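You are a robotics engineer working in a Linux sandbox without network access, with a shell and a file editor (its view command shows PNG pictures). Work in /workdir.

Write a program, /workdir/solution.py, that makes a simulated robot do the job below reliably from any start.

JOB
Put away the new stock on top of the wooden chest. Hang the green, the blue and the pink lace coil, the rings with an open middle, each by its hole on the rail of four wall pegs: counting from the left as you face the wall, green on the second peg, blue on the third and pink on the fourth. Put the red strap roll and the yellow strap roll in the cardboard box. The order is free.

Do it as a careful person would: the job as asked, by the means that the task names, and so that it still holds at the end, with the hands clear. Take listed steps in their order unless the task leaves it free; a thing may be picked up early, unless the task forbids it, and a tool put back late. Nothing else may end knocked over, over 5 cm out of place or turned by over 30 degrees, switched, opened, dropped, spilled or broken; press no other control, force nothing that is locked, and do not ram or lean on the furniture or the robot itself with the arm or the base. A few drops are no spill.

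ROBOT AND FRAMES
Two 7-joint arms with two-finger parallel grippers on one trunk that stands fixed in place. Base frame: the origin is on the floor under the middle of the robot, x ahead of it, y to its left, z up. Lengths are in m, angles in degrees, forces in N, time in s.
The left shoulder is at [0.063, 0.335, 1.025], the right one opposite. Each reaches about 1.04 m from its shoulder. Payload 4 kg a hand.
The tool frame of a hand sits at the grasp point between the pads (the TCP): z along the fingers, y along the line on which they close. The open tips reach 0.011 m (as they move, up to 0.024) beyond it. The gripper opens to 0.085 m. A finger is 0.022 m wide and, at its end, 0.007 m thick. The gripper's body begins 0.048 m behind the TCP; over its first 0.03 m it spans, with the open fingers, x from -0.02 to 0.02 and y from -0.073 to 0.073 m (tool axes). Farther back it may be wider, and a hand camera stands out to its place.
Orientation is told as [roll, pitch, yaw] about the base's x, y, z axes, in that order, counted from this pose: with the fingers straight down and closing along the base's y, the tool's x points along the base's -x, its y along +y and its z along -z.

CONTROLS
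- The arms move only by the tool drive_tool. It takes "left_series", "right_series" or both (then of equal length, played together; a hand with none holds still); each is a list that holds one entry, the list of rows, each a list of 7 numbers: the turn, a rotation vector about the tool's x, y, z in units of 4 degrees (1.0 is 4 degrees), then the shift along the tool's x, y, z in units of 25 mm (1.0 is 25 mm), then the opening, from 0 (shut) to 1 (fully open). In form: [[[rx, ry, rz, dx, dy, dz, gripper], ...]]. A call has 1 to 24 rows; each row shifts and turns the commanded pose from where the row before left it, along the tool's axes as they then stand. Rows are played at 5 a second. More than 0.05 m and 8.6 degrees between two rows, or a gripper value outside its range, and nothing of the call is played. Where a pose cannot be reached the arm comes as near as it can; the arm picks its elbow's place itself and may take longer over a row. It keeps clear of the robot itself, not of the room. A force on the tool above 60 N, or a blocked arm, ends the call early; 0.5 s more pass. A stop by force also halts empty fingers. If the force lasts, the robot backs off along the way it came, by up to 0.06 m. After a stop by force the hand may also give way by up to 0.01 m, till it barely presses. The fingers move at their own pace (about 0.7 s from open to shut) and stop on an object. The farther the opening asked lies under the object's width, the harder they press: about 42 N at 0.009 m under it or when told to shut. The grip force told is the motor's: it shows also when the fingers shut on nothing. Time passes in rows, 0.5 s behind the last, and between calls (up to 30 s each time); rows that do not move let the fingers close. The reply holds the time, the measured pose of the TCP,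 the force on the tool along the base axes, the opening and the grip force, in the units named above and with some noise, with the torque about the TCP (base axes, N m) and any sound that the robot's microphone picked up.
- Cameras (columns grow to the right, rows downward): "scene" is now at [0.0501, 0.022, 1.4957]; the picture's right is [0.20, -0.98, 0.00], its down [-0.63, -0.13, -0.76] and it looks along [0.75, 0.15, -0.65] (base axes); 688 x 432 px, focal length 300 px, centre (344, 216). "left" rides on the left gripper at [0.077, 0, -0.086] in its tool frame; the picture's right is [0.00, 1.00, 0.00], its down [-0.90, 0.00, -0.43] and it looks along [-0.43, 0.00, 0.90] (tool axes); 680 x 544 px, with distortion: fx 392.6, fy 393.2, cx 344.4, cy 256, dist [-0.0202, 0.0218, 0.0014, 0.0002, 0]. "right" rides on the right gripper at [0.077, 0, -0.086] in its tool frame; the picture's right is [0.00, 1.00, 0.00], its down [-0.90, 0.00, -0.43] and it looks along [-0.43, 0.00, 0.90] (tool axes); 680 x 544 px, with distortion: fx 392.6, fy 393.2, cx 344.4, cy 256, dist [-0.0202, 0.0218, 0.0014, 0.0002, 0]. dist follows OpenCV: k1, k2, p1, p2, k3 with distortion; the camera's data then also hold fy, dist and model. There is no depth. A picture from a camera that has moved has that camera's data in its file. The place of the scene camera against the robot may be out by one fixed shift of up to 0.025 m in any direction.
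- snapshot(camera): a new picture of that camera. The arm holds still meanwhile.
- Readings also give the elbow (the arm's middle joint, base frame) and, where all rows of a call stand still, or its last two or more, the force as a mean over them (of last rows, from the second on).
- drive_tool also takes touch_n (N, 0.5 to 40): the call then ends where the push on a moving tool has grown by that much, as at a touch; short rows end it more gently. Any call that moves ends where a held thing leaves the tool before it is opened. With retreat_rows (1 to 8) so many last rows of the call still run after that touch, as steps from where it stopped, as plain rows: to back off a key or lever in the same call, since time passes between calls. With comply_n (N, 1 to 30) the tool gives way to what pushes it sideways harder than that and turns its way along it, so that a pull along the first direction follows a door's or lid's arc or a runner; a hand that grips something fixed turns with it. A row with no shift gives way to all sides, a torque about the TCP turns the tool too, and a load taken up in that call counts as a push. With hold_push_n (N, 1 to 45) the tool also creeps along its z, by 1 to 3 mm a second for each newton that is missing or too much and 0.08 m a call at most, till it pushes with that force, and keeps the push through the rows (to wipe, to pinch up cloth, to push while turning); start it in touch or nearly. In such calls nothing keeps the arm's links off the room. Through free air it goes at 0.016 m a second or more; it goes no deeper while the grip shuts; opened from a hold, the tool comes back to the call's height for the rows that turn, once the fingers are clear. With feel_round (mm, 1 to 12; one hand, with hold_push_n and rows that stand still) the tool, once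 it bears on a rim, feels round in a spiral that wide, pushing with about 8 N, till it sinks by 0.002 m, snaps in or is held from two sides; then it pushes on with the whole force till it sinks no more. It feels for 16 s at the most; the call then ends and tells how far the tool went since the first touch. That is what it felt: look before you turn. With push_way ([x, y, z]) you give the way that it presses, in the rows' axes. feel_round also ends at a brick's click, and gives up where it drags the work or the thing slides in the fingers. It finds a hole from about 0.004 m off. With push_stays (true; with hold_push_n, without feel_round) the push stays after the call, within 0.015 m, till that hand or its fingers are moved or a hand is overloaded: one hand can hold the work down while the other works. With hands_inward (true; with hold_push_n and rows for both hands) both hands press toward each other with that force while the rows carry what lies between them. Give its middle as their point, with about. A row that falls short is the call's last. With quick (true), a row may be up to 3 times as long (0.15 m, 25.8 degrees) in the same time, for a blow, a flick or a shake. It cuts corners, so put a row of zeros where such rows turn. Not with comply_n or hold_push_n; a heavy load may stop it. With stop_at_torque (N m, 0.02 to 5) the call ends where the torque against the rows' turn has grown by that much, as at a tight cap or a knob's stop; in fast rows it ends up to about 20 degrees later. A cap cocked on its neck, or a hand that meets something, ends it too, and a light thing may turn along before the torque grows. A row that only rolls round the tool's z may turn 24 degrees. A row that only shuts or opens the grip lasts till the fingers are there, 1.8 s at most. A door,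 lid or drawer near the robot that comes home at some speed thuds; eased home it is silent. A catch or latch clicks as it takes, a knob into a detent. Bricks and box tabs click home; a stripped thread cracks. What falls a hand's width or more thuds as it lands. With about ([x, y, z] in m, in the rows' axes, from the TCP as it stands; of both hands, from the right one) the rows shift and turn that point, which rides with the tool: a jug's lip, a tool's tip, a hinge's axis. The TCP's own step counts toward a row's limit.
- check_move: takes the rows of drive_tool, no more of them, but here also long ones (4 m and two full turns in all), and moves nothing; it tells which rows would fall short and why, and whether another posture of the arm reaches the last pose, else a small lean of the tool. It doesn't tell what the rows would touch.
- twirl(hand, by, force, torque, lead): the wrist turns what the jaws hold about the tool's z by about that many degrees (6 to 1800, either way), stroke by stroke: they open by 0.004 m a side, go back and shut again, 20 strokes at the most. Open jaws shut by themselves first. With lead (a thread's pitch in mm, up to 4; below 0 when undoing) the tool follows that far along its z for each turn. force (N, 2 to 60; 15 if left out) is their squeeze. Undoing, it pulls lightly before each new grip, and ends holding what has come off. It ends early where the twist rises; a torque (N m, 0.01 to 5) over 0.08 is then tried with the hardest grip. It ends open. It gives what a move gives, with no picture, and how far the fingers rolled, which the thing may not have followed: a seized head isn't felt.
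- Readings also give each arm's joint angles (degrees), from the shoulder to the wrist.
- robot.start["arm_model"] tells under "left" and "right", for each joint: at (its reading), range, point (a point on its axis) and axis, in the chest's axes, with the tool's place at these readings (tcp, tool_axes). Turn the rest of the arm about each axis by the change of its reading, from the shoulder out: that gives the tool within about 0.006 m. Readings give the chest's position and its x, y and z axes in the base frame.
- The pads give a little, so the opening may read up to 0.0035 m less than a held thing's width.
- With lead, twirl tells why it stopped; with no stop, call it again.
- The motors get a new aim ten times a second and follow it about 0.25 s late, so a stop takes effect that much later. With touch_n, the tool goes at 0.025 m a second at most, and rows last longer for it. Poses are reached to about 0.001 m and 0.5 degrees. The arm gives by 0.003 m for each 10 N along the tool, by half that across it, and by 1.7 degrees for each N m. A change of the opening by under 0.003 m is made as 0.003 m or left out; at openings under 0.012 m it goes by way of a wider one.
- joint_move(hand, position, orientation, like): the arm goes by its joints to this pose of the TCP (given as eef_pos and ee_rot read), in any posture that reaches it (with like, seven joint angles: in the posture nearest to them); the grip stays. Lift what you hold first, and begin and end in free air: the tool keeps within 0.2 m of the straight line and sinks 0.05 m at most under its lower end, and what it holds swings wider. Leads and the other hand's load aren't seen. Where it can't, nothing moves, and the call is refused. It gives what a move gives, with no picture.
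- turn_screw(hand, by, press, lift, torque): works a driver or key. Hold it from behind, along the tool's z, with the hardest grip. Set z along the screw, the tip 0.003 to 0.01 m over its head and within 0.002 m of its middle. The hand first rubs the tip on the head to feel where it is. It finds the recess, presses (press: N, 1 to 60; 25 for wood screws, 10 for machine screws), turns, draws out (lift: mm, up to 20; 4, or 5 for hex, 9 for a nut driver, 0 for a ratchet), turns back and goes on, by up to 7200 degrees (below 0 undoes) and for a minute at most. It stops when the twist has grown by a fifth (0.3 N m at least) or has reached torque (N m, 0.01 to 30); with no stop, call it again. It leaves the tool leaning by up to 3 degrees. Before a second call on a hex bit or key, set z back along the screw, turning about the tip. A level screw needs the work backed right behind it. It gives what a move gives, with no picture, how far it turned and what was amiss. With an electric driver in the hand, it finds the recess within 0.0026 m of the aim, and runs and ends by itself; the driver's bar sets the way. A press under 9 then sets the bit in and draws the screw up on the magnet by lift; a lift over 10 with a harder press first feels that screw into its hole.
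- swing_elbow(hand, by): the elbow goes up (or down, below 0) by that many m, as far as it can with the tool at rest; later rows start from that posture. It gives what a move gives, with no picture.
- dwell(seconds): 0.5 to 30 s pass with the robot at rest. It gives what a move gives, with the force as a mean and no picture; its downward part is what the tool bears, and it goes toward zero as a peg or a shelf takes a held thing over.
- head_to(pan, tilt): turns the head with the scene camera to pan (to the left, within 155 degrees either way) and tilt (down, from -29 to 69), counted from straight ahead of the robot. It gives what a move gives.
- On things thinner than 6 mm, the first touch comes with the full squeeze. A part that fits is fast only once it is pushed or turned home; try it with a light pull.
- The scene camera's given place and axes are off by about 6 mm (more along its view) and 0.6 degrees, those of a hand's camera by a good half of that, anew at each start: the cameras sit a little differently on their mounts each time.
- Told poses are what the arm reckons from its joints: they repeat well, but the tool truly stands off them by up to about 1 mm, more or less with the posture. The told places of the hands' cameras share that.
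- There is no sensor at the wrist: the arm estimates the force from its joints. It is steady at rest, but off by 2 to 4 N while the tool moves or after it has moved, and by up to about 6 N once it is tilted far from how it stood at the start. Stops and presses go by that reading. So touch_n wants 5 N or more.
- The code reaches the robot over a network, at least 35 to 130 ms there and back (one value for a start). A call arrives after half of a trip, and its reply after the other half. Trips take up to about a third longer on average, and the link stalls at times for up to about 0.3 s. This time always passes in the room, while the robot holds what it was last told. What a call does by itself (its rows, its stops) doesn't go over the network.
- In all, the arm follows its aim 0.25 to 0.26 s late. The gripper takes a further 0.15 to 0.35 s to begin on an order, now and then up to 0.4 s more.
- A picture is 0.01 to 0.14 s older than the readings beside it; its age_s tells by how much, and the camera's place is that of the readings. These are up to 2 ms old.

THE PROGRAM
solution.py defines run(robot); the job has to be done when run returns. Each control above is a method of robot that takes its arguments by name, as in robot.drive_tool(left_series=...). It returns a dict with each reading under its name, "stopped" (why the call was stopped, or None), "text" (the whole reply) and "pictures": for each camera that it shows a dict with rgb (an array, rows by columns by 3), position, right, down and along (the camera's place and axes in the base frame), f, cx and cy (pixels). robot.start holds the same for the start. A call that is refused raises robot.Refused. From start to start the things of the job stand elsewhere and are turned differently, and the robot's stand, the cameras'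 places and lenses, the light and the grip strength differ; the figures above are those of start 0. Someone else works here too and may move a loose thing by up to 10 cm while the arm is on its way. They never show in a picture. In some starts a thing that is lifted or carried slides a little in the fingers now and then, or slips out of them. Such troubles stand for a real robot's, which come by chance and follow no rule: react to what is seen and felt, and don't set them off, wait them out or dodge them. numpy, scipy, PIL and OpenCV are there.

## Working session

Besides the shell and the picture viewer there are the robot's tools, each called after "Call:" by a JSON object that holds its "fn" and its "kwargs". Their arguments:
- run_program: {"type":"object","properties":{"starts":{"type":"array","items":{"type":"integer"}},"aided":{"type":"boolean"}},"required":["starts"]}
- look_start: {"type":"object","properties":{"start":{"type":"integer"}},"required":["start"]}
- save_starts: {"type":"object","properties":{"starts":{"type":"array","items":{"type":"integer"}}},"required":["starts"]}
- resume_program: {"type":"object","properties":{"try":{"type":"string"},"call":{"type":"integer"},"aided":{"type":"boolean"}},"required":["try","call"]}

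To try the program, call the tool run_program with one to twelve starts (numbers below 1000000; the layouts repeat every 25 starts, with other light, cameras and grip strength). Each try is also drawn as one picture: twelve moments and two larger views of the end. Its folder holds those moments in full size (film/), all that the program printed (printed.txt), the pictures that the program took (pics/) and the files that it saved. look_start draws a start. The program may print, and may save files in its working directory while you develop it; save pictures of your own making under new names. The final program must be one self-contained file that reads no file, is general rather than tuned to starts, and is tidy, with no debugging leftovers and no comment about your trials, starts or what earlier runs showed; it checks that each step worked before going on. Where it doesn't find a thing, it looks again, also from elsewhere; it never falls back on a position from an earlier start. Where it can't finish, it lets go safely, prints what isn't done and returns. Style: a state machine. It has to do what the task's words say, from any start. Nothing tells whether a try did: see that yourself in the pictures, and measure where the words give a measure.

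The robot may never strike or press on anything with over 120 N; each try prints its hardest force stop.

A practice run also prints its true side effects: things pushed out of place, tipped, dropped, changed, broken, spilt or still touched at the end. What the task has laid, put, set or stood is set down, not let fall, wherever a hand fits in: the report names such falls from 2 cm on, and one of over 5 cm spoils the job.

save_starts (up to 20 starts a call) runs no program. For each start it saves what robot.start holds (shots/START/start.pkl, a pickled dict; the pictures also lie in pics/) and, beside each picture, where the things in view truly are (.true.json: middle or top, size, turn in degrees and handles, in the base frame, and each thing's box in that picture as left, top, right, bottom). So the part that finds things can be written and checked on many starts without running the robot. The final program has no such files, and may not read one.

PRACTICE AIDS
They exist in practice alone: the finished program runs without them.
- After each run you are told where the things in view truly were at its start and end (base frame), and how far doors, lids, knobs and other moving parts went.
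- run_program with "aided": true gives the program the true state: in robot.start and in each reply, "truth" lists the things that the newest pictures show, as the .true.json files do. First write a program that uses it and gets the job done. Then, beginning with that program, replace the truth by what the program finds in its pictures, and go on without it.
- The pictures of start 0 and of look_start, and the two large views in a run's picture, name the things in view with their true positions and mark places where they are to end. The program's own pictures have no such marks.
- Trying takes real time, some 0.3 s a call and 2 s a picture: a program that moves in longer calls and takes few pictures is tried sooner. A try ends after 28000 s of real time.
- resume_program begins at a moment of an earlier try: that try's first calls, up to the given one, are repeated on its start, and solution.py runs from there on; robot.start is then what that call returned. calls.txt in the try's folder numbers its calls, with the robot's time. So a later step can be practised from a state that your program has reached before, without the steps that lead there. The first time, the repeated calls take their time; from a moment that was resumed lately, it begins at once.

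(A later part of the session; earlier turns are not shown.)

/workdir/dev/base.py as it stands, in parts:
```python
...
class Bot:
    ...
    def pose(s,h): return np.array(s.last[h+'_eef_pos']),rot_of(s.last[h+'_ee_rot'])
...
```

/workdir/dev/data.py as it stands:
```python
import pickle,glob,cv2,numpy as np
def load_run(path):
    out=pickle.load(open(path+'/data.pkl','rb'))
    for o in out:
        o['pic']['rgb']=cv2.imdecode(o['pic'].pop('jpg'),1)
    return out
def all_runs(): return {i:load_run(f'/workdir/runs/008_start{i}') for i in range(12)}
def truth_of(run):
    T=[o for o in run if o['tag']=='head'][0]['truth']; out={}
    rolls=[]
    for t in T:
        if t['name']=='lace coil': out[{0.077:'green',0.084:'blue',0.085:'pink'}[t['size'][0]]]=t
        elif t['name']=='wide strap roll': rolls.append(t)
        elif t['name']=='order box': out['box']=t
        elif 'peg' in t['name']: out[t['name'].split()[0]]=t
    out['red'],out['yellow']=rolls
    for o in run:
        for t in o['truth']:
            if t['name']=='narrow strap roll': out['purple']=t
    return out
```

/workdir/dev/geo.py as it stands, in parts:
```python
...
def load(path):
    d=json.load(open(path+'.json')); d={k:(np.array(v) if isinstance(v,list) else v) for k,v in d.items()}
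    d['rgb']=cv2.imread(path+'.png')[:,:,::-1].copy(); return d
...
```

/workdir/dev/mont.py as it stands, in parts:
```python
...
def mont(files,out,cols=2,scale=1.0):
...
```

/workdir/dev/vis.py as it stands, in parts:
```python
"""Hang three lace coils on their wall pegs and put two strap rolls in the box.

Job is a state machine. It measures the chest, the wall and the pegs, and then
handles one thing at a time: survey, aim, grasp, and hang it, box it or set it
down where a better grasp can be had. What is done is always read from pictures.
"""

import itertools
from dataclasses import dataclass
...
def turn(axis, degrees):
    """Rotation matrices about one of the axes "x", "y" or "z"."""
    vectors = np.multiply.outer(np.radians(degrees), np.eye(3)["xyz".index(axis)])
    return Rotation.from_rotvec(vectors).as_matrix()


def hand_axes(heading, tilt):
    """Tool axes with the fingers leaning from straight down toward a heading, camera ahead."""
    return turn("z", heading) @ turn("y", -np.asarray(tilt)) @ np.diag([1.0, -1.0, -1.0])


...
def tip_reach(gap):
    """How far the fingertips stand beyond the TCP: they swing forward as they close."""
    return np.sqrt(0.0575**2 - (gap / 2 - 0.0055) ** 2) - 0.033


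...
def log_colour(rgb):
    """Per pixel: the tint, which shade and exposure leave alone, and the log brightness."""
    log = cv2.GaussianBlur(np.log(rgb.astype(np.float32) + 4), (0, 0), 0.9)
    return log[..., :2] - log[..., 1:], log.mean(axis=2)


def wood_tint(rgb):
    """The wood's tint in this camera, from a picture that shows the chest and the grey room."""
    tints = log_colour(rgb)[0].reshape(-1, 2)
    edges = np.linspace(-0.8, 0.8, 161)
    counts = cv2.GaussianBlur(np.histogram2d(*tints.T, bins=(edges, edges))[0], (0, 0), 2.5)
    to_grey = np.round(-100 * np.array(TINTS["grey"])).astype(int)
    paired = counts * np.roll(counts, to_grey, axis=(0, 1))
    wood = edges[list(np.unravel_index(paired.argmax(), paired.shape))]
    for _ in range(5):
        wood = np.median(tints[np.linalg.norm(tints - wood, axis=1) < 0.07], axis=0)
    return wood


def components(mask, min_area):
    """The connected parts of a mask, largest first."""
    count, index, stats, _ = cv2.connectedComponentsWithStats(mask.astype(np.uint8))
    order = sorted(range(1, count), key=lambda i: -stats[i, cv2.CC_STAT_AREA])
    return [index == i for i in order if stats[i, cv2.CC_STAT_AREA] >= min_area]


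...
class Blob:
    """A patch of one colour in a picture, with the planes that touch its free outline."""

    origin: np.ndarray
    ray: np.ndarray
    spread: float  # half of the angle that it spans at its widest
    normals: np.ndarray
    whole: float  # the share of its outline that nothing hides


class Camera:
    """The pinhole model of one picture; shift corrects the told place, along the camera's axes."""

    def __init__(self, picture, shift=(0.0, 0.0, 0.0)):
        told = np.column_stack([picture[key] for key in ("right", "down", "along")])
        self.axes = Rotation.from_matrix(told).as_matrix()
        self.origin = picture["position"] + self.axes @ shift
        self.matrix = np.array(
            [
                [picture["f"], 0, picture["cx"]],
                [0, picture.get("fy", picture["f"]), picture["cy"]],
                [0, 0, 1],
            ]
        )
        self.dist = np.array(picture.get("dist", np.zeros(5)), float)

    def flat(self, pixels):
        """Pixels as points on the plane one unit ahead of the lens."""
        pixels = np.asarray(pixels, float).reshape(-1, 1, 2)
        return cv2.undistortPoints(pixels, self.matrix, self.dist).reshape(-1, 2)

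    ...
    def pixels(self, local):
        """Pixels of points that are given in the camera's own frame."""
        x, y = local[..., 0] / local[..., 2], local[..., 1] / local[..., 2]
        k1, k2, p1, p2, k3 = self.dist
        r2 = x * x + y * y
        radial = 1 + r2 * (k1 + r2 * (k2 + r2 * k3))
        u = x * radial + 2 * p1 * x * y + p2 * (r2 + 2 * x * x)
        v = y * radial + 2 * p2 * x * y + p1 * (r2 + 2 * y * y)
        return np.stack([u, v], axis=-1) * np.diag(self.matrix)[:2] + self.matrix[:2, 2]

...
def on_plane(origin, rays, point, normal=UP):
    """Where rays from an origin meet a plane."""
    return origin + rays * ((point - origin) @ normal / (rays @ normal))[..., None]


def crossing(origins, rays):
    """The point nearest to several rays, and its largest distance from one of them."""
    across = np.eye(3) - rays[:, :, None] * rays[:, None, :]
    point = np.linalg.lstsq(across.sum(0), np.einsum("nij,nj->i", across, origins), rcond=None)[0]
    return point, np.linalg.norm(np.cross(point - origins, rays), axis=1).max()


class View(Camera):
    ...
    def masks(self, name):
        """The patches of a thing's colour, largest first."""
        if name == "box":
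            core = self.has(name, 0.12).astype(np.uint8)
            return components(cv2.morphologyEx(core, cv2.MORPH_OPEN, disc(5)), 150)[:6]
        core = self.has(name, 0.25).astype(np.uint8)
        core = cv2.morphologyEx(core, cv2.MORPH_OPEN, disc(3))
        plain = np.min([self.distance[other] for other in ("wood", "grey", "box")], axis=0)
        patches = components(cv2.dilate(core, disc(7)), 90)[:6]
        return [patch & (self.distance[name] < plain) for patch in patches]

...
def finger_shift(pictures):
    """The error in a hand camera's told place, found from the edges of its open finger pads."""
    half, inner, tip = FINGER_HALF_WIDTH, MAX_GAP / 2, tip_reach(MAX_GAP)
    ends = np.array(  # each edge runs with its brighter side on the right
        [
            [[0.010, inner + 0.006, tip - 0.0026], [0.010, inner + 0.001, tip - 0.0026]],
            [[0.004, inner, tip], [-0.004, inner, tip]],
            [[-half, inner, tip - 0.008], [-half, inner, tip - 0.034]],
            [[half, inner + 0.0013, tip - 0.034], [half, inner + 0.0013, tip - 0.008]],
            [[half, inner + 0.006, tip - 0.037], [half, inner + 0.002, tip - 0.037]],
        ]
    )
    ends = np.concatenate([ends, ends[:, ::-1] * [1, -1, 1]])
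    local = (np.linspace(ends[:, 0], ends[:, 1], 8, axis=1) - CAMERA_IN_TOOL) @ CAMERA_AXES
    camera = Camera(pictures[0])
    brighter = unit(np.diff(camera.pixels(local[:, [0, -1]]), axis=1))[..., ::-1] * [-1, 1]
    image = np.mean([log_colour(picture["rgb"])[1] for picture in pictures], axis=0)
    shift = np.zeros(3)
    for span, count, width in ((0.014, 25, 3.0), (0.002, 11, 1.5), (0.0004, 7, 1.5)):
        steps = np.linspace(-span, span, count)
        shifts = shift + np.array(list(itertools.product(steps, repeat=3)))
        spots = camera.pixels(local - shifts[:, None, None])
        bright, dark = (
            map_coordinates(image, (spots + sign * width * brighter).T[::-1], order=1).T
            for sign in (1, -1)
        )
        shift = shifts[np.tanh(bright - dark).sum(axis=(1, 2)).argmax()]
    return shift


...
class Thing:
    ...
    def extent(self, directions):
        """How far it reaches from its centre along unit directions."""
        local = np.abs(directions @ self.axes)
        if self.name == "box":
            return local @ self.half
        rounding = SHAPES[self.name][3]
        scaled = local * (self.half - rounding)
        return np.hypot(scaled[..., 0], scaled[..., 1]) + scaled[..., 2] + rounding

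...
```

```bash
cd /workdir; cat > dev/p0_head.py <<'E'
"""Hang three lace coils on their wall pegs and put two strap rolls in the box.

Job is a state machine. It measures the chest's top and the pegs, and then
handles one thing at a time: survey, aim, grasp, and then hang it, box it or set
it down where a better grasp can be had. What is done is read from pictures.

Lengths are in metres, angles in degrees and forces in newtons.
"""

import itertools
from collections import Counter
from dataclasses import dataclass, replace
from enum import Enum, auto

import cv2
import numpy as np
from scipy.ndimage import map_coordinates
from scipy.spatial.transform import Rotation

# ------------------------------------------------------------------- the job

PEG_OF = {"green": 1, "blue": 2, "pink": 3}  # counted from 0, from the left
ROLLS = ("red", "yellow")
STOCK = (*ROLLS, *PEG_OF)

# Half length, half width, half height and edge rounding of each thing.
SHAPES = {
    "green": (0.0385, 0.0345, 0.0115, 0.009),
    "blue": (0.0420, 0.0380, 0.0110, 0.009),
    "pink": (0.0425, 0.0380, 0.0105, 0.009),
    "red": (0.0375, 0.0375, 0.0090, 0.001),
    "yellow": (0.0375, 0.0375, 0.0090, 0.001),
    "purple": (0.0320, 0.0320, 0.0060, 0.001),
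    "box": (0.1100, 0.0750, 0.0250, 0.0),
}
HOLE_RADIUS = 0.016
CARDBOARD = 0.003  # thickness of the box's walls and floor
CHEST_DEPTH, CHEST_WIDTH = 0.45, 0.80
ELBOW_ROOM = 0.13  # how far the arms may go beyond the chest's ends

PEG_COUNT = 4
PEG_RADIUS = 0.0055
PEG_REACH = 0.108  # from the wall to a peg's tip
PEG_RISE = 8.0

# Colours as (log R/G, log G/B), counted from the colour of the chest's wood.
TINTS = {
    "wood": (0.0, 0.0),
    "grey": (-0.22, -0.25),
    "box": (0.11, 0.11),
    "green": (-0.62, -0.01),
    "blue": (-0.49, -0.72),
    "pink": (0.27, -0.37),
    "red": (0.64, -0.25),
    "yellow": (0.04, 0.57),
    "purple": (0.15, -0.70),
}

# ----------------------------------------------------------------- the robot

SIDES = {"left": 1, "right": -1}
SHOULDER = np.array([0.06, 0.33, 1.0246])
UPPER_ARM, FOREARM, HAND = 0.4208, 0.3143, 0.3095
JOINT_LOW = np.array([-170, -120, -170, 14, -170, -115, -170])
JOINT_HIGH = np.array([170, 120, 170, 140, 170, 115, 170])
MAX_GAP = 0.085
FINGER_HALF_WIDTH = 0.011
CAMERA_IN_TOOL = np.array([0.077, 0.0, -0.086])
CAMERA_AXES = np.array([[0.0, -0.903, -0.430], [1.0, 0.0, 0.0], [0.0, -0.430, 0.903]])

# Balls (x, y, z, radius) that cover the hand and the wrist, in the tool frame.
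HAND_BALLS = np.array(
    [(0, y, z, 0.023) for y in (-0.052, -0.026, 0, 0.026, 0.052) for z in (-0.064, -0.088)]
    + [(0.052, y, -0.148, 0.032) for y in (-0.025, 0.025)]
    + [(0.081, 0, -0.103, 0.027), (-0.033, 0, -0.105, 0.031)]
    + [(0, 0, z, 0.050) for z in (-0.125, -0.165, -0.205)]
    + [(0, 0, -0.255, 0.065), (0, 0, -HAND, 0.080)]
)
# Balls that cover a finger, counted from the middle of the inner edge of its tip.
FINGER_BALLS = np.array(
    [(x, 0.004, z, 0.005) for x in (-0.006, 0.006) for z in (-0.005, -0.013, -0.021, -0.030)]
    + [(0, 0.007, -0.022, 0.008), (0, 0.005, -0.040, 0.014), (0, 0.014, -0.055, 0.016)]
)
FOREARM_RADIUS = 0.06

UP = np.array([0.0, 0.0, 1.0])


class Setback(Exception):
    """A step did not work out."""


# ------------------------------------------------------------------ geometry


def unit(v):
    return v / np.linalg.norm(v, axis=-1, keepdims=True)


def turn(axis, degrees):
    """Rotation matrices about one of the axes "x", "y" or "z"."""
    vectors = np.multiply.outer(np.radians(degrees), np.eye(3)["xyz".index(axis)])
    matrices = Rotation.from_rotvec(vectors.reshape(-1, 3)).as_matrix()
    return matrices.reshape(*np.shape(degrees), 3, 3)


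def hand_axes(heading, tilt):
    """Tool axes with the fingers leaning from straight down toward a heading, camera ahead."""
    return turn("z", heading) @ turn("y", -np.asarray(tilt)) @ np.diag([1.0, -1.0, -1.0])


def angle_between(axes_a, axes_b):
    return np.degrees(Rotation.from_matrix(axes_a.T @ axes_b).magnitude())


def bearing(v):
    return np.degrees(np.arctan2(v[..., 1], v[..., 0]))


def grid(*ranges):
    """Every combination of the values, one to a row."""
    return np.array(list(itertools.product(*ranges)), float)


def on_plane(origin, rays, point, normal=UP):
    """Where rays from an origin meet a plane."""
    return origin + rays * ((point - origin) @ normal / (rays @ normal))[..., None]


def crossing(origins, rays, within):
    """The point where most of the rays meet, or None if no two of them do."""
    origins, rays = np.array(origins), np.array(rays)
    while len(rays) >= 2:
        across = np.eye(3) - rays[:, :, None] * rays[:, None, :]
        pull = np.einsum("nij,nj->i", across, origins)
        point = np.linalg.lstsq(across.sum(axis=0), pull, rcond=None)[0]
        misses = np.linalg.norm(np.cross(point - origins, rays), axis=1)
        if misses.max() < within:
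            return point
        origins, rays = (np.delete(v, misses.argmax(), axis=0) for v in (origins, rays))
    return None


def tip_reach(gap):
    """How far the fingertips stand beyond the TCP: they swing forward as they close."""
    return np.sqrt(0.0575**2 - (gap / 2 - 0.0055) ** 2) - 0.033


def joints_for(side, positions, axes):
    """The elbow-up postures for tool poses; NaN where the arm can't take the pose."""
    sign = SIDES[side]
    span = positions - HAND * axes[..., 2] - SHOULDER * [1, sign, 1]
    length = np.linalg.norm(span, axis=-1)
    cosine = (length**2 - UPPER_ARM**2 - FOREARM**2) / (2 * UPPER_ARM * FOREARM)
    bend = np.arccos(np.clip(cosine, -1, 1))
    sag = np.arctan2(FOREARM * np.sin(bend), UPPER_ARM + FOREARM * np.cos(bend))
    lift, bend = np.degrees(np.arccos(span[..., 2] / length) - sag), np.degrees(bend)
    forearm = turn("z", bearing(span)) @ turn("y", lift + bend)
    wrist = np.swapaxes(forearm, -1, -2) @ axes @ np.diag([-1.0, -1.0, 1.0])
    twist = (bearing(wrist[..., 2]) + 90) % 180 - 90
    wrist = turn("z", -twist) @ wrist
    pitch = np.degrees(np.arctan2(wrist[..., 0, 2], wrist[..., 2, 2]))
    roll = np.degrees(np.arctan2(wrist[..., 1, 0], wrist[..., 1, 1]))
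    joints = [-sign * bearing(span), lift, 0 * lift, bend, sign * twist, pitch, sign * roll]
    joints = np.stack(joints, axis=-1)
    allowed = ((joints > JOINT_LOW) & (joints < JOINT_HIGH)).all(axis=-1, keepdims=True)
    return np.where(allowed, joints, np.nan)


def pose_for(side, joints):
    """The tool's position and axes, and the elbow's position, in these postures."""
    sign = SIDES[side]
    q = np.moveaxis(joints, -1, 0)
    upper = turn("z", -sign * q[0]) @ turn("y", q[1])
    fore = upper @ turn("z", sign * q[2]) @ turn("y", q[3])
    hand = fore @ turn("z", sign * q[4]) @ turn("y", q[5]) @ turn("z", sign * q[6])
    elbow = SHOULDER * [1, sign, 1] + UPPER_ARM * upper[..., 2]
    position = elbow + FOREARM * fore[..., 2] + HAND * hand[..., 2]
    return position, hand @ np.diag([-1.0, -1.0, 1.0]), elbow


def arm_balls(positions, axes, elbows, gap, held=None):
    """The centres and radii of balls that cover the arm from its elbow on, and what it holds."""
    finger = FINGER_BALLS + [0, gap / 2, tip_reach(gap), 0]
    parts = [HAND_BALLS, finger, finger * [1, -1, 1, 1]] + ([held.balls()] if held else [])
    balls = np.concatenate(parts)
    centres = positions[..., None, :] + balls[:, :3] @ np.swapaxes(axes, -1, -2)
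    forearm = np.linspace(elbows, positions - HAND * axes[..., 2], 5, endpoint=False, axis=-2)
    return np.concatenate([centres, forearm], axis=-2), np.append(balls[:, 3], [FOREARM_RADIUS] * 5)


E
cat > dev/p1_vision.py <<'E'
# ------------------------------------------------------------------ pictures


def disc(size):
    return cv2.getStructuringElement(cv2.MORPH_ELLIPSE, (size, size))


def opened(mask, size):
    """The mask without its parts that are narrower than size pixels."""
    return cv2.morphologyEx(mask.astype(np.uint8), cv2.MORPH_OPEN, disc(size)) > 0


def grown(mask, size):
    return cv2.dilate(mask.astype(np.uint8), disc(size)) > 0


def components(mask, min_area):
    """The connected parts of a mask, largest first."""
    count, index, stats, _ = cv2.connectedComponentsWithStats(mask.astype(np.uint8))
    order = sorted(range(1, count), key=lambda i: -stats[i, cv2.CC_STAT_AREA])
    return [index == i for i in order if stats[i, cv2.CC_STAT_AREA] >= min_area]


def pixels_of(mask):
    return np.argwhere(mask)[:, ::-1].astype(float)


def log_colour(rgb):
    """Per pixel: the tint, which shade and exposure leave alone, and the log brightness."""
    log = cv2.GaussianBlur(np.log(rgb.astype(np.float32) + 4), (0, 0), 0.9)
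    return log[..., :2] - log[..., 1:], log.mean(axis=2)


def wood_tint(rgb):
    """The wood's tint in this camera, from a picture that shows the chest and the grey room."""
    tints = log_colour(rgb)[0].reshape(-1, 2)
    edges = np.linspace(-0.8, 0.8, 161)
    counts = cv2.GaussianBlur(np.histogram2d(*tints.T, bins=(edges, edges))[0], (0, 0), 2.5)
    to_grey = np.round(-100 * np.array(TINTS["grey"])).astype(int)
    paired = counts * np.roll(counts, to_grey, axis=(0, 1))
    wood = edges[list(np.unravel_index(paired.argmax(), paired.shape))]
    for _ in range(5):
        wood = np.median(tints[np.linalg.norm(tints - wood, axis=1) < 0.07], axis=0)
    return wood


@dataclass
class Blob:
    """A patch of one colour in a picture, with the planes that touch its free outline."""

    origin: np.ndarray
    ray: np.ndarray
    pixel: float  # the angle that one pixel spans (radians)
    normals: np.ndarray
    whole: float  # the share of its outline that nothing hides


class Camera:
    """The pinhole model of one picture; shift corrects the told place, along the camera's axes."""

    def __init__(self, picture, shift=(0.0, 0.0, 0.0)):
        told = np.column_stack([picture[key] for key in ("right", "down", "along")])
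        self.axes = Rotation.from_matrix(told).as_matrix()
        self.origin = picture["position"] + self.axes @ shift
        self.focal = np.array([picture["f"], picture.get("fy", picture["f"])])
        self.centre = np.array([picture["cx"], picture["cy"]])
        self.dist = np.array(picture.get("dist", np.zeros(5)), float)

    def flat(self, pixels):
        """Pixels as points on the plane one unit ahead of the lens."""
        bent = ((pixels - self.centre) / self.focal).reshape(-1, 1, 2)
        return cv2.undistortPoints(bent, np.eye(3), self.dist).reshape(-1, 2)

    def rays(self, pixels):
        flat = self.flat(pixels)
        return unit(np.column_stack([flat, np.ones(len(flat))]) @ self.axes.T)

    def pixels(self, local):
        """Pixels of points that are given in the camera's own frame."""
        x, y = local[..., 0] / local[..., 2], local[..., 1] / local[..., 2]
        k1, k2, p1, p2, k3 = self.dist
        r2 = x * x + y * y
        radial = 1 + r2 * (k1 + r2 * (k2 + r2 * k3))
        u = x * radial + 2 * p1 * x * y + p2 * (r2 + 2 * x * x)
        v = y * radial + 2 * p2 * x * y + p1 * (r2 + 2 * y * y)
        return np.stack([u, v], axis=-1) * self.focal + self.centre


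def finger_shift(picture):
    """The error in a hand camera's told place, found from the edges of its open finger pads."""
    half, inner, tip = FINGER_HALF_WIDTH, MAX_GAP / 2, tip_reach(MAX_GAP)
    ends = np.array(  # each edge runs with its brighter side on the right
        [
            [[0.010, inner + 0.006, tip - 0.0026], [0.010, inner + 0.001, tip - 0.0026]],
            [[0.004, inner, tip], [-0.004, inner, tip]],
            [[-half, inner, tip - 0.008], [-half, inner, tip - 0.034]],
            [[half, inner + 0.0013, tip - 0.034], [half, inner + 0.0013, tip - 0.008]],
            [[half, inner + 0.006, tip - 0.037], [half, inner + 0.002, tip - 0.037]],
        ]
    )
    ends = np.concatenate([ends, ends[:, ::-1] * [1, -1, 1]])
    local = (np.linspace(ends[:, 0], ends[:, 1], 8, axis=1) - CAMERA_IN_TOOL) @ CAMERA_AXES
    camera, brightness = Camera(picture), log_colour(picture["rgb"])[1]
    brighter = unit(np.diff(camera.pixels(local[:, [0, -1]]), axis=1))[..., ::-1] * [-1, 1]
    shift = np.zeros(3)
    for span, count, width in ((0.014, 21, 3.0), (0.002, 11, 1.5), (0.0004, 7, 1.5)):
        shifts = shift + grid(*[np.linspace(-span, span, count)] * 3)
        spots = camera.pixels(local - shifts[:, None, None])
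        bright, dark = (
            map_coordinates(brightness, (spots + sign * width * brighter).T[::-1], order=1).T
            for sign in (1, -1)
        )
        shift = shifts[np.tanh(bright - dark).sum(axis=(1, 2)).argmax()]
    return shift


class View(Camera):
    """A picture whose pixels are sorted by colour; balls cover the arms that may hide things."""

    def __init__(self, picture, shift, wood, balls):
        super().__init__(picture, shift)
        tint = log_colour(picture["rgb"])[0]
        self.distance = {
            name: np.linalg.norm(tint - (wood + centre), axis=2) for name, centre in TINTS.items()
        }
        self.nearest = np.min(list(self.distance.values()), axis=0)
        self.cores = {name: opened(self.has(name, 0.25), 3) for name in SHAPES if name != "box"}
        self.balls = balls

    def has(self, name, within):
        return (self.distance[name] <= self.nearest) & (self.distance[name] < within)

    def behind_arms(self, rays):
        centres, radii = self.balls
        squares = np.sum((centres - self.origin) ** 2, axis=1)
        along = rays @ (centres - self.origin).T
        hit = (along > 0) & (squares - along**2 < (radii + 0.002) ** 2) & (squares > radii**2)
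        return hit.any(axis=1)

    def blobs(self, name):
        """The patches of a thing's colour, largest first."""
        if name == "box":
            masks = components(opened(self.has(name, 0.12), 5), 150)
        else:
            plain = np.min([self.distance[other] for other in ("wood", "grey", "box")], axis=0)
            patches = components(grown(self.cores[name], 7), 90)
            masks = [patch & (self.distance[name] < plain) for patch in patches]
        covered = np.any([core for other, core in self.cores.items() if other != name], axis=0)
        covered[[0, -1], :] = covered[:, [0, -1]] = True
        return [self.blob(mask, grown(covered, 7)) for mask in masks[:6]]

    def blob(self, mask, covered):
        hull = cv2.convexHull(pixels_of(mask).astype(np.int32)).reshape(-1, 2)
        angles = np.linspace(0, 2 * np.pi, 48, endpoint=False)
        ways = np.column_stack([np.cos(angles), np.sin(angles)])
        extent = self.flat(hull) @ ways.T
        touch = hull[extent.argmax(axis=0)]
        rays = self.rays(touch)
        free = ~covered[touch[:, 1], touch[:, 0]] & ~self.behind_arms(rays)
        normals = unit(np.column_stack([ways, -extent.max(axis=0)]) @ self.axes.T)
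        ray = unit(rays.mean(axis=0))
        return Blob(self.origin, ray, 1 / self.focal[0], normals[free], free.mean())

    def chest_back(self, top):
        """The middle of the rear edge of the chest's top, which lies at the wall."""
        chest = components(opened(self.has("wood", 0.12), 3), 2000)
        if not chest:
            raise Setback("the chest is not in view")
        columns = np.flatnonzero(chest[0].any(axis=0))
        edge = np.column_stack([columns, chest[0][:, columns].argmax(axis=0)])
        points = on_plane(self.origin, self.rays(edge), UP * top)
        return np.median(points[points[:, 0] > np.percentile(points[:, 0], 60) - 0.03], axis=0)

    def rail(self, back):
        """The mask of the rail with its pegs, and its middle on the wall above back."""
        wooden = opened(self.distance["wood"] < self.distance["grey"], 3)
        points = on_plane(self.origin, self.rays(pixels_of(wooden)), back, np.eye(3)[0])
        _, left, height = (points - back).T
        wooden[wooden] = (height > 0.09) & (np.abs(left) < CHEST_WIDTH / 2 + 0.1)
        parts = components(wooden, 500)
        if not parts:
            raise Setback("the rail is not in view")
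        points = on_plane(self.origin, self.rays(pixels_of(parts[0])), back, np.eye(3)[0])
        return parts[0], np.percentile(points, (2, 98), axis=0).mean(axis=0)

    def peg_rays(self, back):
        """Rays to the tips of the pegs, in a view from above where they stand out of the rail."""
        rail = self.rail(back)[0]
        board = grown(opened(rail, 23), 5)
        outside = cv2.distanceTransform((~board).astype(np.uint8), cv2.DIST_L2, 5)
        inside = cv2.distanceTransform(rail.astype(np.uint8), cv2.DIST_L2, 5)
        rays = []
        for peg in components(rail & ~board, 60):
            spots, lengths, radius = pixels_of(peg), outside[peg], inside[peg].max()
            if lengths.max() > 2 * radius and not (peg[:, [0, -1]].any() or peg[[0, -1]].any()):
                rays.append(self.rays(spots[lengths > lengths.max() - 1.6 * radius].mean(axis=0))[0])
        return [ray for ray in rays if not self.behind_arms(ray[None])[0]]


# -------------------------------------------------------------------- things


@dataclass
class Thing:
    """A thing of known shape at a pose; its z axis is that of the ring or roll."""

    name: str
    centre: np.ndarray
    axes: np.ndarray
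    misfit: float = 0.0  # the mean gap between its outline and that in the picture
    doubt: float = 0.0  # how far its told place may be out

    @property
    def half(self):
        return np.array(SHAPES[self.name][:3])

    @property
    def lean(self):
        return np.degrees(np.arccos(min(1.0, abs(self.axes[2, 2]))))

    def local(self, points):
        return (points - self.centre) @ self.axes

    def in_tool(self, position, axes):
        return Thing(self.name, (self.centre - position) @ axes, axes.T @ self.axes)

    def in_base(self, position, axes):
        return Thing(self.name, position + axes @ self.centre, axes @ self.axes)

    def balls(self):
        """Balls (x, y, z, radius) along its rim."""
        rim = turn("z", np.arange(0, 360, 24))[:, :, 0] * (self.half - self.half[2])
        return np.column_stack([self.centre + rim @ self.axes.T, [self.half[2]] * len(rim)])

    def extent(self, directions):
        """How far it reaches from its centre along unit directions."""
        local = np.abs(directions @ self.axes)
        if self.name == "box":
            return local @ self.half
        rounding = SHAPES[self.name][3]
        scaled = local * (self.half - rounding)
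        return np.hypot(scaled[..., 0], scaled[..., 1]) + scaled[..., 2] + rounding

    def fitted(self, blob, shifts, turns, frame=np.eye(3)):
        """The nearby pose whose outline best matches a blob's.

        shifts and turns tell by how much it may move along and about the axes of frame.
        """
        pixel = blob.pixel * np.linalg.norm(self.centre - blob.origin)
        scale = np.array([*shifts, *np.radians(turns), 0.5 * pixel])  # the last is for blur

        def moved(x):
            shift, rotation = (x * scale)[:6].reshape(2, 3) @ frame.T
            axes = Rotation.from_rotvec(rotation).as_matrix() @ self.axes
            return Thing(self.name, self.centre + shift, axes)

        def gaps(x):
            trial = moved(x)
            reach = blob.normals @ (trial.centre - blob.origin) + trial.extent(blob.normals)
            return reach + x[6] * scale[6]

        x = np.zeros(7)
        if len(blob.normals) < 10:
            return replace(self, misfit=np.inf)
        for noise in (0.02, 0.01, 0.005, 0.003, 0.002, 0.0015, 0.0015, 0.0015):
            gap = gaps(x)
            slopes = np.column_stack([(gaps(x + 1e-3 * step) - gap) / 1e-3 for step in np.eye(7)])
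            weighted = slopes.T / (noise**2 + gap**2)
            x = x - np.linalg.solve(weighted @ slopes + np.eye(7), weighted @ gap + x)
        strain = 0.0002 * np.maximum(np.abs(x) - 2, 0).sum()
        return replace(moved(x), misfit=np.minimum(np.abs(gaps(x)), 0.006).mean() + strain)


def best_fit(things):
    return min(things, key=lambda thing: thing.misfit)


def lying(name, blob, floor):
    """The pose of a thing that lies flat at the height floor and shows as this blob."""
    length, width, height = SHAPES[name][:3]
    centre = on_plane(blob.origin, blob.ray, UP * (floor + height))
    yaws = (0,) if length == width else (0, 60, 120)
    guesses = [Thing(name, centre, turn("z", yaw)) for yaw in yaws]
    return best_fit(guess.fitted(blob, (0.05, 0.05, 0.001), (0, 0, 40)) for guess in guesses)


def propped(name, blob, floor):
    """The pose of a thing that leans on something, lies on something or stands on edge."""
    centre = on_plane(blob.origin, blob.ray, UP * (floor + 0.03))
    guesses = [
        Thing(name, centre, turn("z", way) @ turn("y", lean))
        for way, lean in [(0, 0), *grid((0, 90, 180, 270), [40]), *grid((0, 45, 90, 135), [90])]
    ]
    return best_fit(guess.fitted(blob, (0.05, 0.05, 0.01), (30, 30, 40)) for guess in guesses)


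E
cat dev/p0_head.py dev/p1_vision.py > dev/vis.py
cat > dev/t_vis.py <<'E'
import sys,pickle,time; sys.path.insert(0,'/workdir/dev')
from data import *; from vis import *; from mont import mont
np.set_printoptions(precision=1,suppress=True,linewidth=200)
D=all_runs(); E={}; CAL={}
def balls(o):
    if o['cam']=='scene':
        b=[arm_balls(*pose_for(h,joints_for(h,np.array([0.33,0.33*s,1.1]),hand_axes(0,10))),0.085) for h,s in SIDES.items()]
        return np.concatenate([x[0] for x in b]),np.concatenate([x[1] for x in b])
    c=Camera(o['pic']); A=c.axes@CAMERA_AXES.T; p=c.origin-A@CAMERA_IN_TOOL
    return arm_balls(p,A,p-0.6*A[:,2],0.085)
def view(o,cal): return View(o['pic'],cal[1][o['cam']],cal[0][o['cam']],balls(o))
if __name__=='__main__':
  for i,run in D.items():
    T=truth_of(run); wood={};shift={'scene':np.zeros(3)}
    for o in run:
        if o['tag'] in('over','head'): wood[o['cam']]=wood_tint(o['pic']['rgb'])
        if o['tag']=='over': shift[o['cam']]=finger_shift(o['pic'])
    CAL[i]=cal=(wood,shift)
    ov=[view(o,cal) for o in run if o['tag']=='over']; ho=[o for o in run if o['tag']=='head'][0]; hv=view(ho,cal)
    C={}
    for name in STOCK+('purple',):
        bl=[[b for b in v.blobs(name) if b.whole>0.8] for v in ov]
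        if all(bl):
            c=crossing([b[0].origin for b in bl],[b[0].ray for b in bl],0.006)
            if c is not None: C[name]=c
    tops=[c[2]-SHAPES[n][2] for n,c in C.items()]; top=np.median(tops)
    P=[];R=[]
    for name in STOCK+('purple',):
        f=[lying(name,b,top) for v in ov for b in v.blobs(name)[:1] if b.whole>0.8]
        if not f: continue
        c=best_fit(f).centre; b=min(hv.blobs(name),key=lambda b:np.linalg.norm(np.cross(c-b.origin,b.ray)))
        P.append(c);R.append(b.ray)
    shift['scene']=(crossing(P,R,0.008)-hv.origin)@hv.axes; hv=view(ho,cal)
    back=hv.chest_back(top); rail=hv.rail(back)[1]; pg=np.array(T['second']['top'])
    print(i,'top',(np.array(tops)-0.86)*1e3,'head',shift['scene']*1e3,'back',(back-[pg[0]+0.065,pg[1]-0.08,0.86])*1e3,'rail',(rail-[pg[0]+0.065,pg[1]-0.08,1.155])*1e3)
    obs=[(v.origin,r) for o in run if o['tag']=='peg' for v in [view(o,cal)] for r in v.peg_rays(back)]
    ys=np.array([on_plane(o,r,back-[PEG_REACH,0,0],np.eye(3)[0])[1] for o,r in obs]); order=np.argsort(-ys)
    groups=np.split(order,np.flatnonzero(np.diff(ys[order])<-0.04)+1)
    tips=[crossing([obs[k][0] for k in g],[obs[k][1] for k in g],0.004) for g in groups]
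    print('    ',[len(g) for g in groups],*[None if t is None else (t-[pg[0]+0.065,pg[1]+0.16-0.16*k,1.163])*1e3 for k,t in enumerate(tips)])
    for o in run:
        if o['tag']=='peg': continue
        v=view(o,cal)
        for name in SHAPES:
            if name not in T: continue
            c=np.array(T[name]['centre'])
            bl=[b for b in v.blobs(name) if np.linalg.norm(np.cross(c-b.origin,b.ray))<(0.04 if name!='box' else 0.08)]
            if not bl or bl[0].whole<0.6: 
                if o['tag']=='head': print('   missing',i,name,[b.whole for b in bl])
                continue
            th=lying(name,bl[0],0.86)
            e=th.centre-c; yaw=np.degrees(np.arctan2(th.axes[1,0],th.axes[0,0]))
            ey=(yaw-T[name]['yaw']+90)%180-90 if name in PEG_OF or name=='box' else 0
            r=unit(v.axes[:,0]*[1,1,0]); f=np.cross(UP,r)
            E.setdefault((o['tag'].split()[0],name),[]).append([e@f*1e3,e@r*1e3,ey,th.misfit*1e3])
  for k,v in sorted(E.items()):
    v=np.array(v); print(k,len(v),'mean',v.mean(0),'sd',v.std(0),'max',np.abs(v).max(0))
  pickle.dump(CAL,open('/workdir/dev/cal.pkl','wb'))
E
time python3 dev/t_vis.py
```

```text
0 top [ 0.8 -0.9 -4.5 -5.8 -1. ] head [ 6.9 19.2 22.7] back [-5.  33.9 -1. ] rail [-5.   1.5 -1.2]
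     [3, 4, 4, 3] [-106.4    2.8   -3.4] [-106.5    2.4   -3.2] [-105.3    1.9   -4.2] [-103.9    0.3   -5.9]
1 top [ 0.7 -2.2 -7.4 -0.9] head [ 0.2 28.4  6.3] back [-3.8 16.7 -1.5] rail [-3.8  2.1 -4.7]
     [3, 4, 4, 3] [-106.8    0.2   -5.5] [-107.3   -0.4   -4.8] [-106.6   -0.5   -4.9] [-105.9   -0.7   -4.8]
2 top [ -4.1  -4.  -11.4 -11.2 -11.5] head [13.  -0.8 16.1] back [ -3.  -83.  -11.2] rail [-3.  -2.3 -7.6]
     [4, 4, 4, 3] [-104.8    3.3   -5.7] [-105.7    1.3   -5.4] [-106.4    0.3   -5.3] [-106.3   -0.4   -4.4]
3 top [ 1.6  0.6 -5.7 -5.9 -4.7  0.9] head [ 5.7 13.8 10.8] back [-10.7 -31.5  -2.1] rail [-10.7   4.9   0.4]
     [4, 4, 4, 3] [-106.5    0.    -1. ] [-107.5    0.8   -1. ] [-107.1    1.6   -1.7] [-107.3    2.1   -1.8]
4 top [ 3.6  3.  -5.7 -5.9  3.6] head [ 7.7  1.3 13.9] back [-10.6 -81.6   3. ] rail [-10.6   0.9  -0.6]
     [4, 4, 4, 3] [-104.7   -0.1   -3.6] [-108.1   -0.6   -1. ] [-108.6    0.4   -0.5] [-110.     2.    -0.3]
5 top [ 0.7 -0.8 -4.9 -5.3 -4.   0.9] head [ 6.5  0.2 12.3] back [  -6.1 -127.8   -2.4] rail [-6.1  1.8 -2.5]
     [3, 1, 4, 4, 3] [-104.9    0.8   -2.1] None [-105.7  160.8   -1.9] [-105.7  160.7   -2.2] [-106.2  160.6   -3.1]
6 top [ 2.3  1.9 -7.2  2.5] head [-17.7  15.   41.8] back [-9.6 16.7  2.1] rail [-9.6 -5.3 -2.9]
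     [3, 4, 4, 3] [-107.3   -1.7   -1.1] [-107.9   -1.3   -1.8] [-108.6   -1.2   -1.8] [-108.9   -0.8   -2.3]
7 top [-0.9 -1.7 -7.1 -7.4 -0.8] head [13.7  9.1  2.4] back [-6.3 33.3 -1.7] rail [-6.3 -0.4 -4.4]
     [3, 4, 4, 3] [-105.9    0.7   -3.1] [-106.1    0.6   -3.3] [-106.4    0.4   -3.7] [-106.    -0.6   -4.9]
8 top [ 0.1 -0.2  0.7] head [14.3 -3.3 27.7] back [ -7.3 -49.2   0.1] rail [-7.3  3.  -2.3]
     [4, 4, 4, 3] [-104.5    0.6   -4.6] [-104.8    0.1   -4.2] [-105.4   -0.8   -4. ] [-105.1   -2.2   -4.2]
9 top [ 0.1 -1.4 -7.1 -7.1] head [-9.2 11.   2.6] back [-6.1 -0.4 -4.2] rail [-6.1 -1.1 -4.2]
     [3, 4, 4, 3] [-104.6   -1.6   -3.4] [-105.9   -1.9   -3.7] [-107.3   -1.5   -3.8] [-107.3   -1.3   -3.5]
10 top [ 3.  -4.1 -4.  -1.6  3.9] head [11.5 14.1 20.3] back [-16.8 -89.2  -1.6] rail [-16.8   5.2  -5.1]
     [4, 4, 4, 3] [-105.7    0.3   -5.6] [-111.8    1.    -0.9] [-110.9    2.8   -1. ] [-110.8    4.3   -0.8]
11 top [-0.9 -1.4 -6.1 -6.7] head [ -0.1  19.9 -13.8] back [  2.5 -49.   -3.7] rail [ 2.5  6.3 -6.6]
     [4, 4, 4, 3] [-104.7   -0.4   -2.4] [-105.9   -0.6   -1.5] [-106.6    0.    -1.6] [-105.7   -0.3   -3.6]
('head', 'blue') 12 mean [-3.2  0.3 -1.6  1. ] sd [2.4 2.  3.6 0.2] max [ 7.9  3.9 10.2  1.3]
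('head', 'box') 12 mean [-3.9  5.7 11.2  2.6] sd [ 4.8  6.1 26.4  0.8] max [14.2 24.9 71.   3.7]
('head', 'green') 12 mean [-3.7  2.4 -3.7  0.8] sd [2.6 1.9 9.  0.2] max [10.4  6.3 16.9  1.1]
('head', 'pink') 12 mean [-1.4 -1.3  6.6  0.6] sd [3.  2.2 5.6 0.1] max [ 7.   6.1 17.4  0.8]
('head', 'purple') 12 mean [ 1.7 -0.5  0.   0.7] sd [3.8 2.1 0.  0.2] max [6.7 4.  0.  1.1]
('head', 'red') 12 mean [ 1.  -0.4  0.   0.7] sd [3.5 1.9 0.  0.2] max [7.1 3.6 0.  1.1]
('head', 'yellow') 12 mean [ 1.  -0.9  0.   0.9] sd [4.1 2.3 0.  0.2] max [7.3 4.7 0.  1.5]
('look', 'blue') 30 mean [-1.5  0.1 -5.   1.3] sd [ 1.4  1.9 10.   0.3] max [ 4.3  3.8 38.4  2. ]
('look', 'box') 12 mean [1.3 0.3 0.2 1.4] sd [1.6 1.1 1.1 0.8] max [3.6 2.  3.5 3.3]
('look', 'green') 26 mean [-0.7  0.2  2.9  1.2] sd [ 1.8  1.6 22.4  0.5] max [ 5.3  3.7 80.9  3.4]
('look', 'pink') 21 mean [-1.1 -1.5  7.   0.7] sd [1.2 1.7 7.3 0.2] max [ 3.2  6.  29.7  1.7]
('look', 'purple') 6 mean [ 4.8 -1.   0.   1.4] sd [12.6  2.   0.   0.8] max [32.9  4.7  0.   3.1]
('look', 'red') 25 mean [-0.1 -0.3  0.   0.4] sd [1.5 1.3 0.  0.1] max [3.4 3.6 0.  0.8]
('look', 'yellow') 20 mean [-0.2  0.2  0.   0.4] sd [1.2 1.7 0.  0.1] max [2.9 3.1 0.  0.6]
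('over', 'blue') 24 mean [-2.8 -0.7  0.3  1. ] sd [2.2 2.9 8.7 0.2] max [ 8.5  7.  33.3  1.7]
('over', 'box') 20 mean [-1.1  0.2  0.1  1.5] sd [4.7 2.3 1.1 0.5] max [16.   5.   2.9  2.5]
('over', 'green') 23 mean [-2.3  0.7 -2.3  0.9] sd [2.8 2.8 8.9 0.3] max [11.5  5.5 19.6  1.5]
('over', 'pink') 19 mean [-2.  -2.3  6.8  0.5] sd [2.1 2.7 6.5 0.1] max [ 6.5  9.2 21.9  0.6]
('over', 'purple') 24 mean [ 0.1 -0.5  0.   0.5] sd [3.  2.5 0.  0.1] max [5.9 6.3 0.  0.7]
('over', 'red') 23 mean [ 1.2 -0.7  0.   0.5] sd [2.9 2.1 0.  0.1] max [8.1 4.2 0.  0.7]
('over', 'yellow') 24 mean [ 0.3 -0.4  0.   0.5] sd [3.6 2.4 0.  0.1] max [8.6 5.6 0.  0.8]
real	1m13.292s
user	1m19.192s
sys	0m1.649s
```

```bash
cd /workdir; cat > /tmp/o.py <<'E'
import sys,pickle,time; sys.path.insert(0,'/workdir/dev')
from t_vis import *
import vis
from scipy.optimize import least_squares
CAL=pickle.load(open('dev/cal.pkl','rb'))
print(truth_of(D[4])['purple'],truth_of(D[4])['green'])
B={n:[] for n in('green','blue','pink','red','yellow','purple')}; ims=[]
for i,run in D.items():
    T=truth_of(run)
    for o in run:
        if o['tag']=='peg': continue
        v=view(o,CAL[i])
        if o['tag']=='head':
            c=np.array(T['box']['centre']); b=min(v.blobs('box'),key=lambda b:np.linalg.norm(np.cross(c-b.origin,b.ray)))
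            m=opened(v.has('box',0.12),5); im=o['pic']['rgb'][:,:,::-1].copy()
            im=cv2.resize(im,None,fx=3,fy=3); cs=cv2.findContours(cv2.resize(m.astype(np.uint8),None,fx=3,fy=3,interpolation=0),cv2.RETR_LIST,cv2.CHAIN_APPROX_NONE)[0]; cv2.drawContours(im,cs,-1,(0,255,255),1)
            u=v.pixels((c-v.origin)@v.axes); im=cv2.getRectSubPix(im,(420,300),tuple(map(float,u*3)))
            f=[Thing('box',on_plane(b.origin,b.ray,UP*0.885),turn('z',y)).fitted(b,(0.05,0.05,0.001),(0,0,40)) for y in range(0,180,30)]
            cv2.putText(im,'%d w%.2f '%(i,b.whole)+' '.join('%d'%((bearing(t.axes[:,0])-T['box']['yaw']+90)%180-90) for t in f),(3,14),0,0.5,(0,0,255),1)
            cv2.putText(im,' '.join('%.1f'%(t.misfit*1e3) for t in f),(3,34),0,0.5,(0,0,255),1); ims.append(im)
            continue
        for n in B:
            if n not in T: continue
            c=np.array(T[n]['centre'])
            for b in v.blobs(n)[:1]:
                if np.linalg.norm(np.cross(c-b.origin,b.ray))<0.03 and b.whole>0.99: B[n].append((b,c,T[n]['yaw']))
mont(ims,'/tmp/m.png',4,1)
for n,L in B.items():
    def res(x):
        vis.SHAPES[n]=tuple(x[:4]*1e-3); out=[]
        for k,(b,c,yaw) in enumerate(L):
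            d=x[7+2*k:9+2*k]; t=Thing(n,c+np.array([*d,x[4]])*1e-3,turn('z',yaw+x[5]))
            out+=[(b.normals@(t.centre-b.origin)+t.extent(b.normals)-x[6]*b.pixel*np.linalg.norm(c-b.origin))*1e3/3,d/2]
        return np.concatenate(out+[[(x[3]-s0[3])/5,x[5]/30]])
    s0=np.array(SHAPES[n])*1e3
    r=least_squares(res,np.r_[s0,0,0,0.5,np.zeros(2*len(L))],loss='soft_l1',f_scale=0.4); print(n,len(L),r.x[:7],'rms',np.sqrt(np.mean(res(r.x)**2))*3)
E
python3 /tmp/o.py
```

```text
{'name': 'narrow strap roll', 'centre': [0.675, -0.21, 0.866], 'size': [0.062, 0.062, 0.012], 'yaw': 78.0, 'tilt': 0, 'foot_top_z': [0.86, 0.872]} {'name': 'lace coil', 'centre': [0.501, 0.153, 0.871], 'size': [0.077, 0.069, 0.023], 'yaw': 171.0, 'tilt': 0, 'foot_top_z': [0.86, 0.883]}
green 38 [38.7 34.3 18.8 22.  -4.6 -2.6  1.2] rms 0.9822144560623919
blue 41 [42.3 38.1 16.9 20.  -5.9 -3.1  1.7] rms 0.7916121008973206
pink 31 [42.2 38.5 12.8 14.5 -5.9  4.8  0.4] rms 0.6980731544864913
red 22 [38.  37.1 12.2  5.9  0.9 34.9  0.9] rms 0.8392566933539614
yellow 43 [ 37.2  37.9  12.7   6.1   0.2 -45.6   0.9] rms 0.9264395415741165
purple 9 [33.4 33.5  8.4  4.  -1.8 -4.   2.3] rms 0.8025531457878756
```

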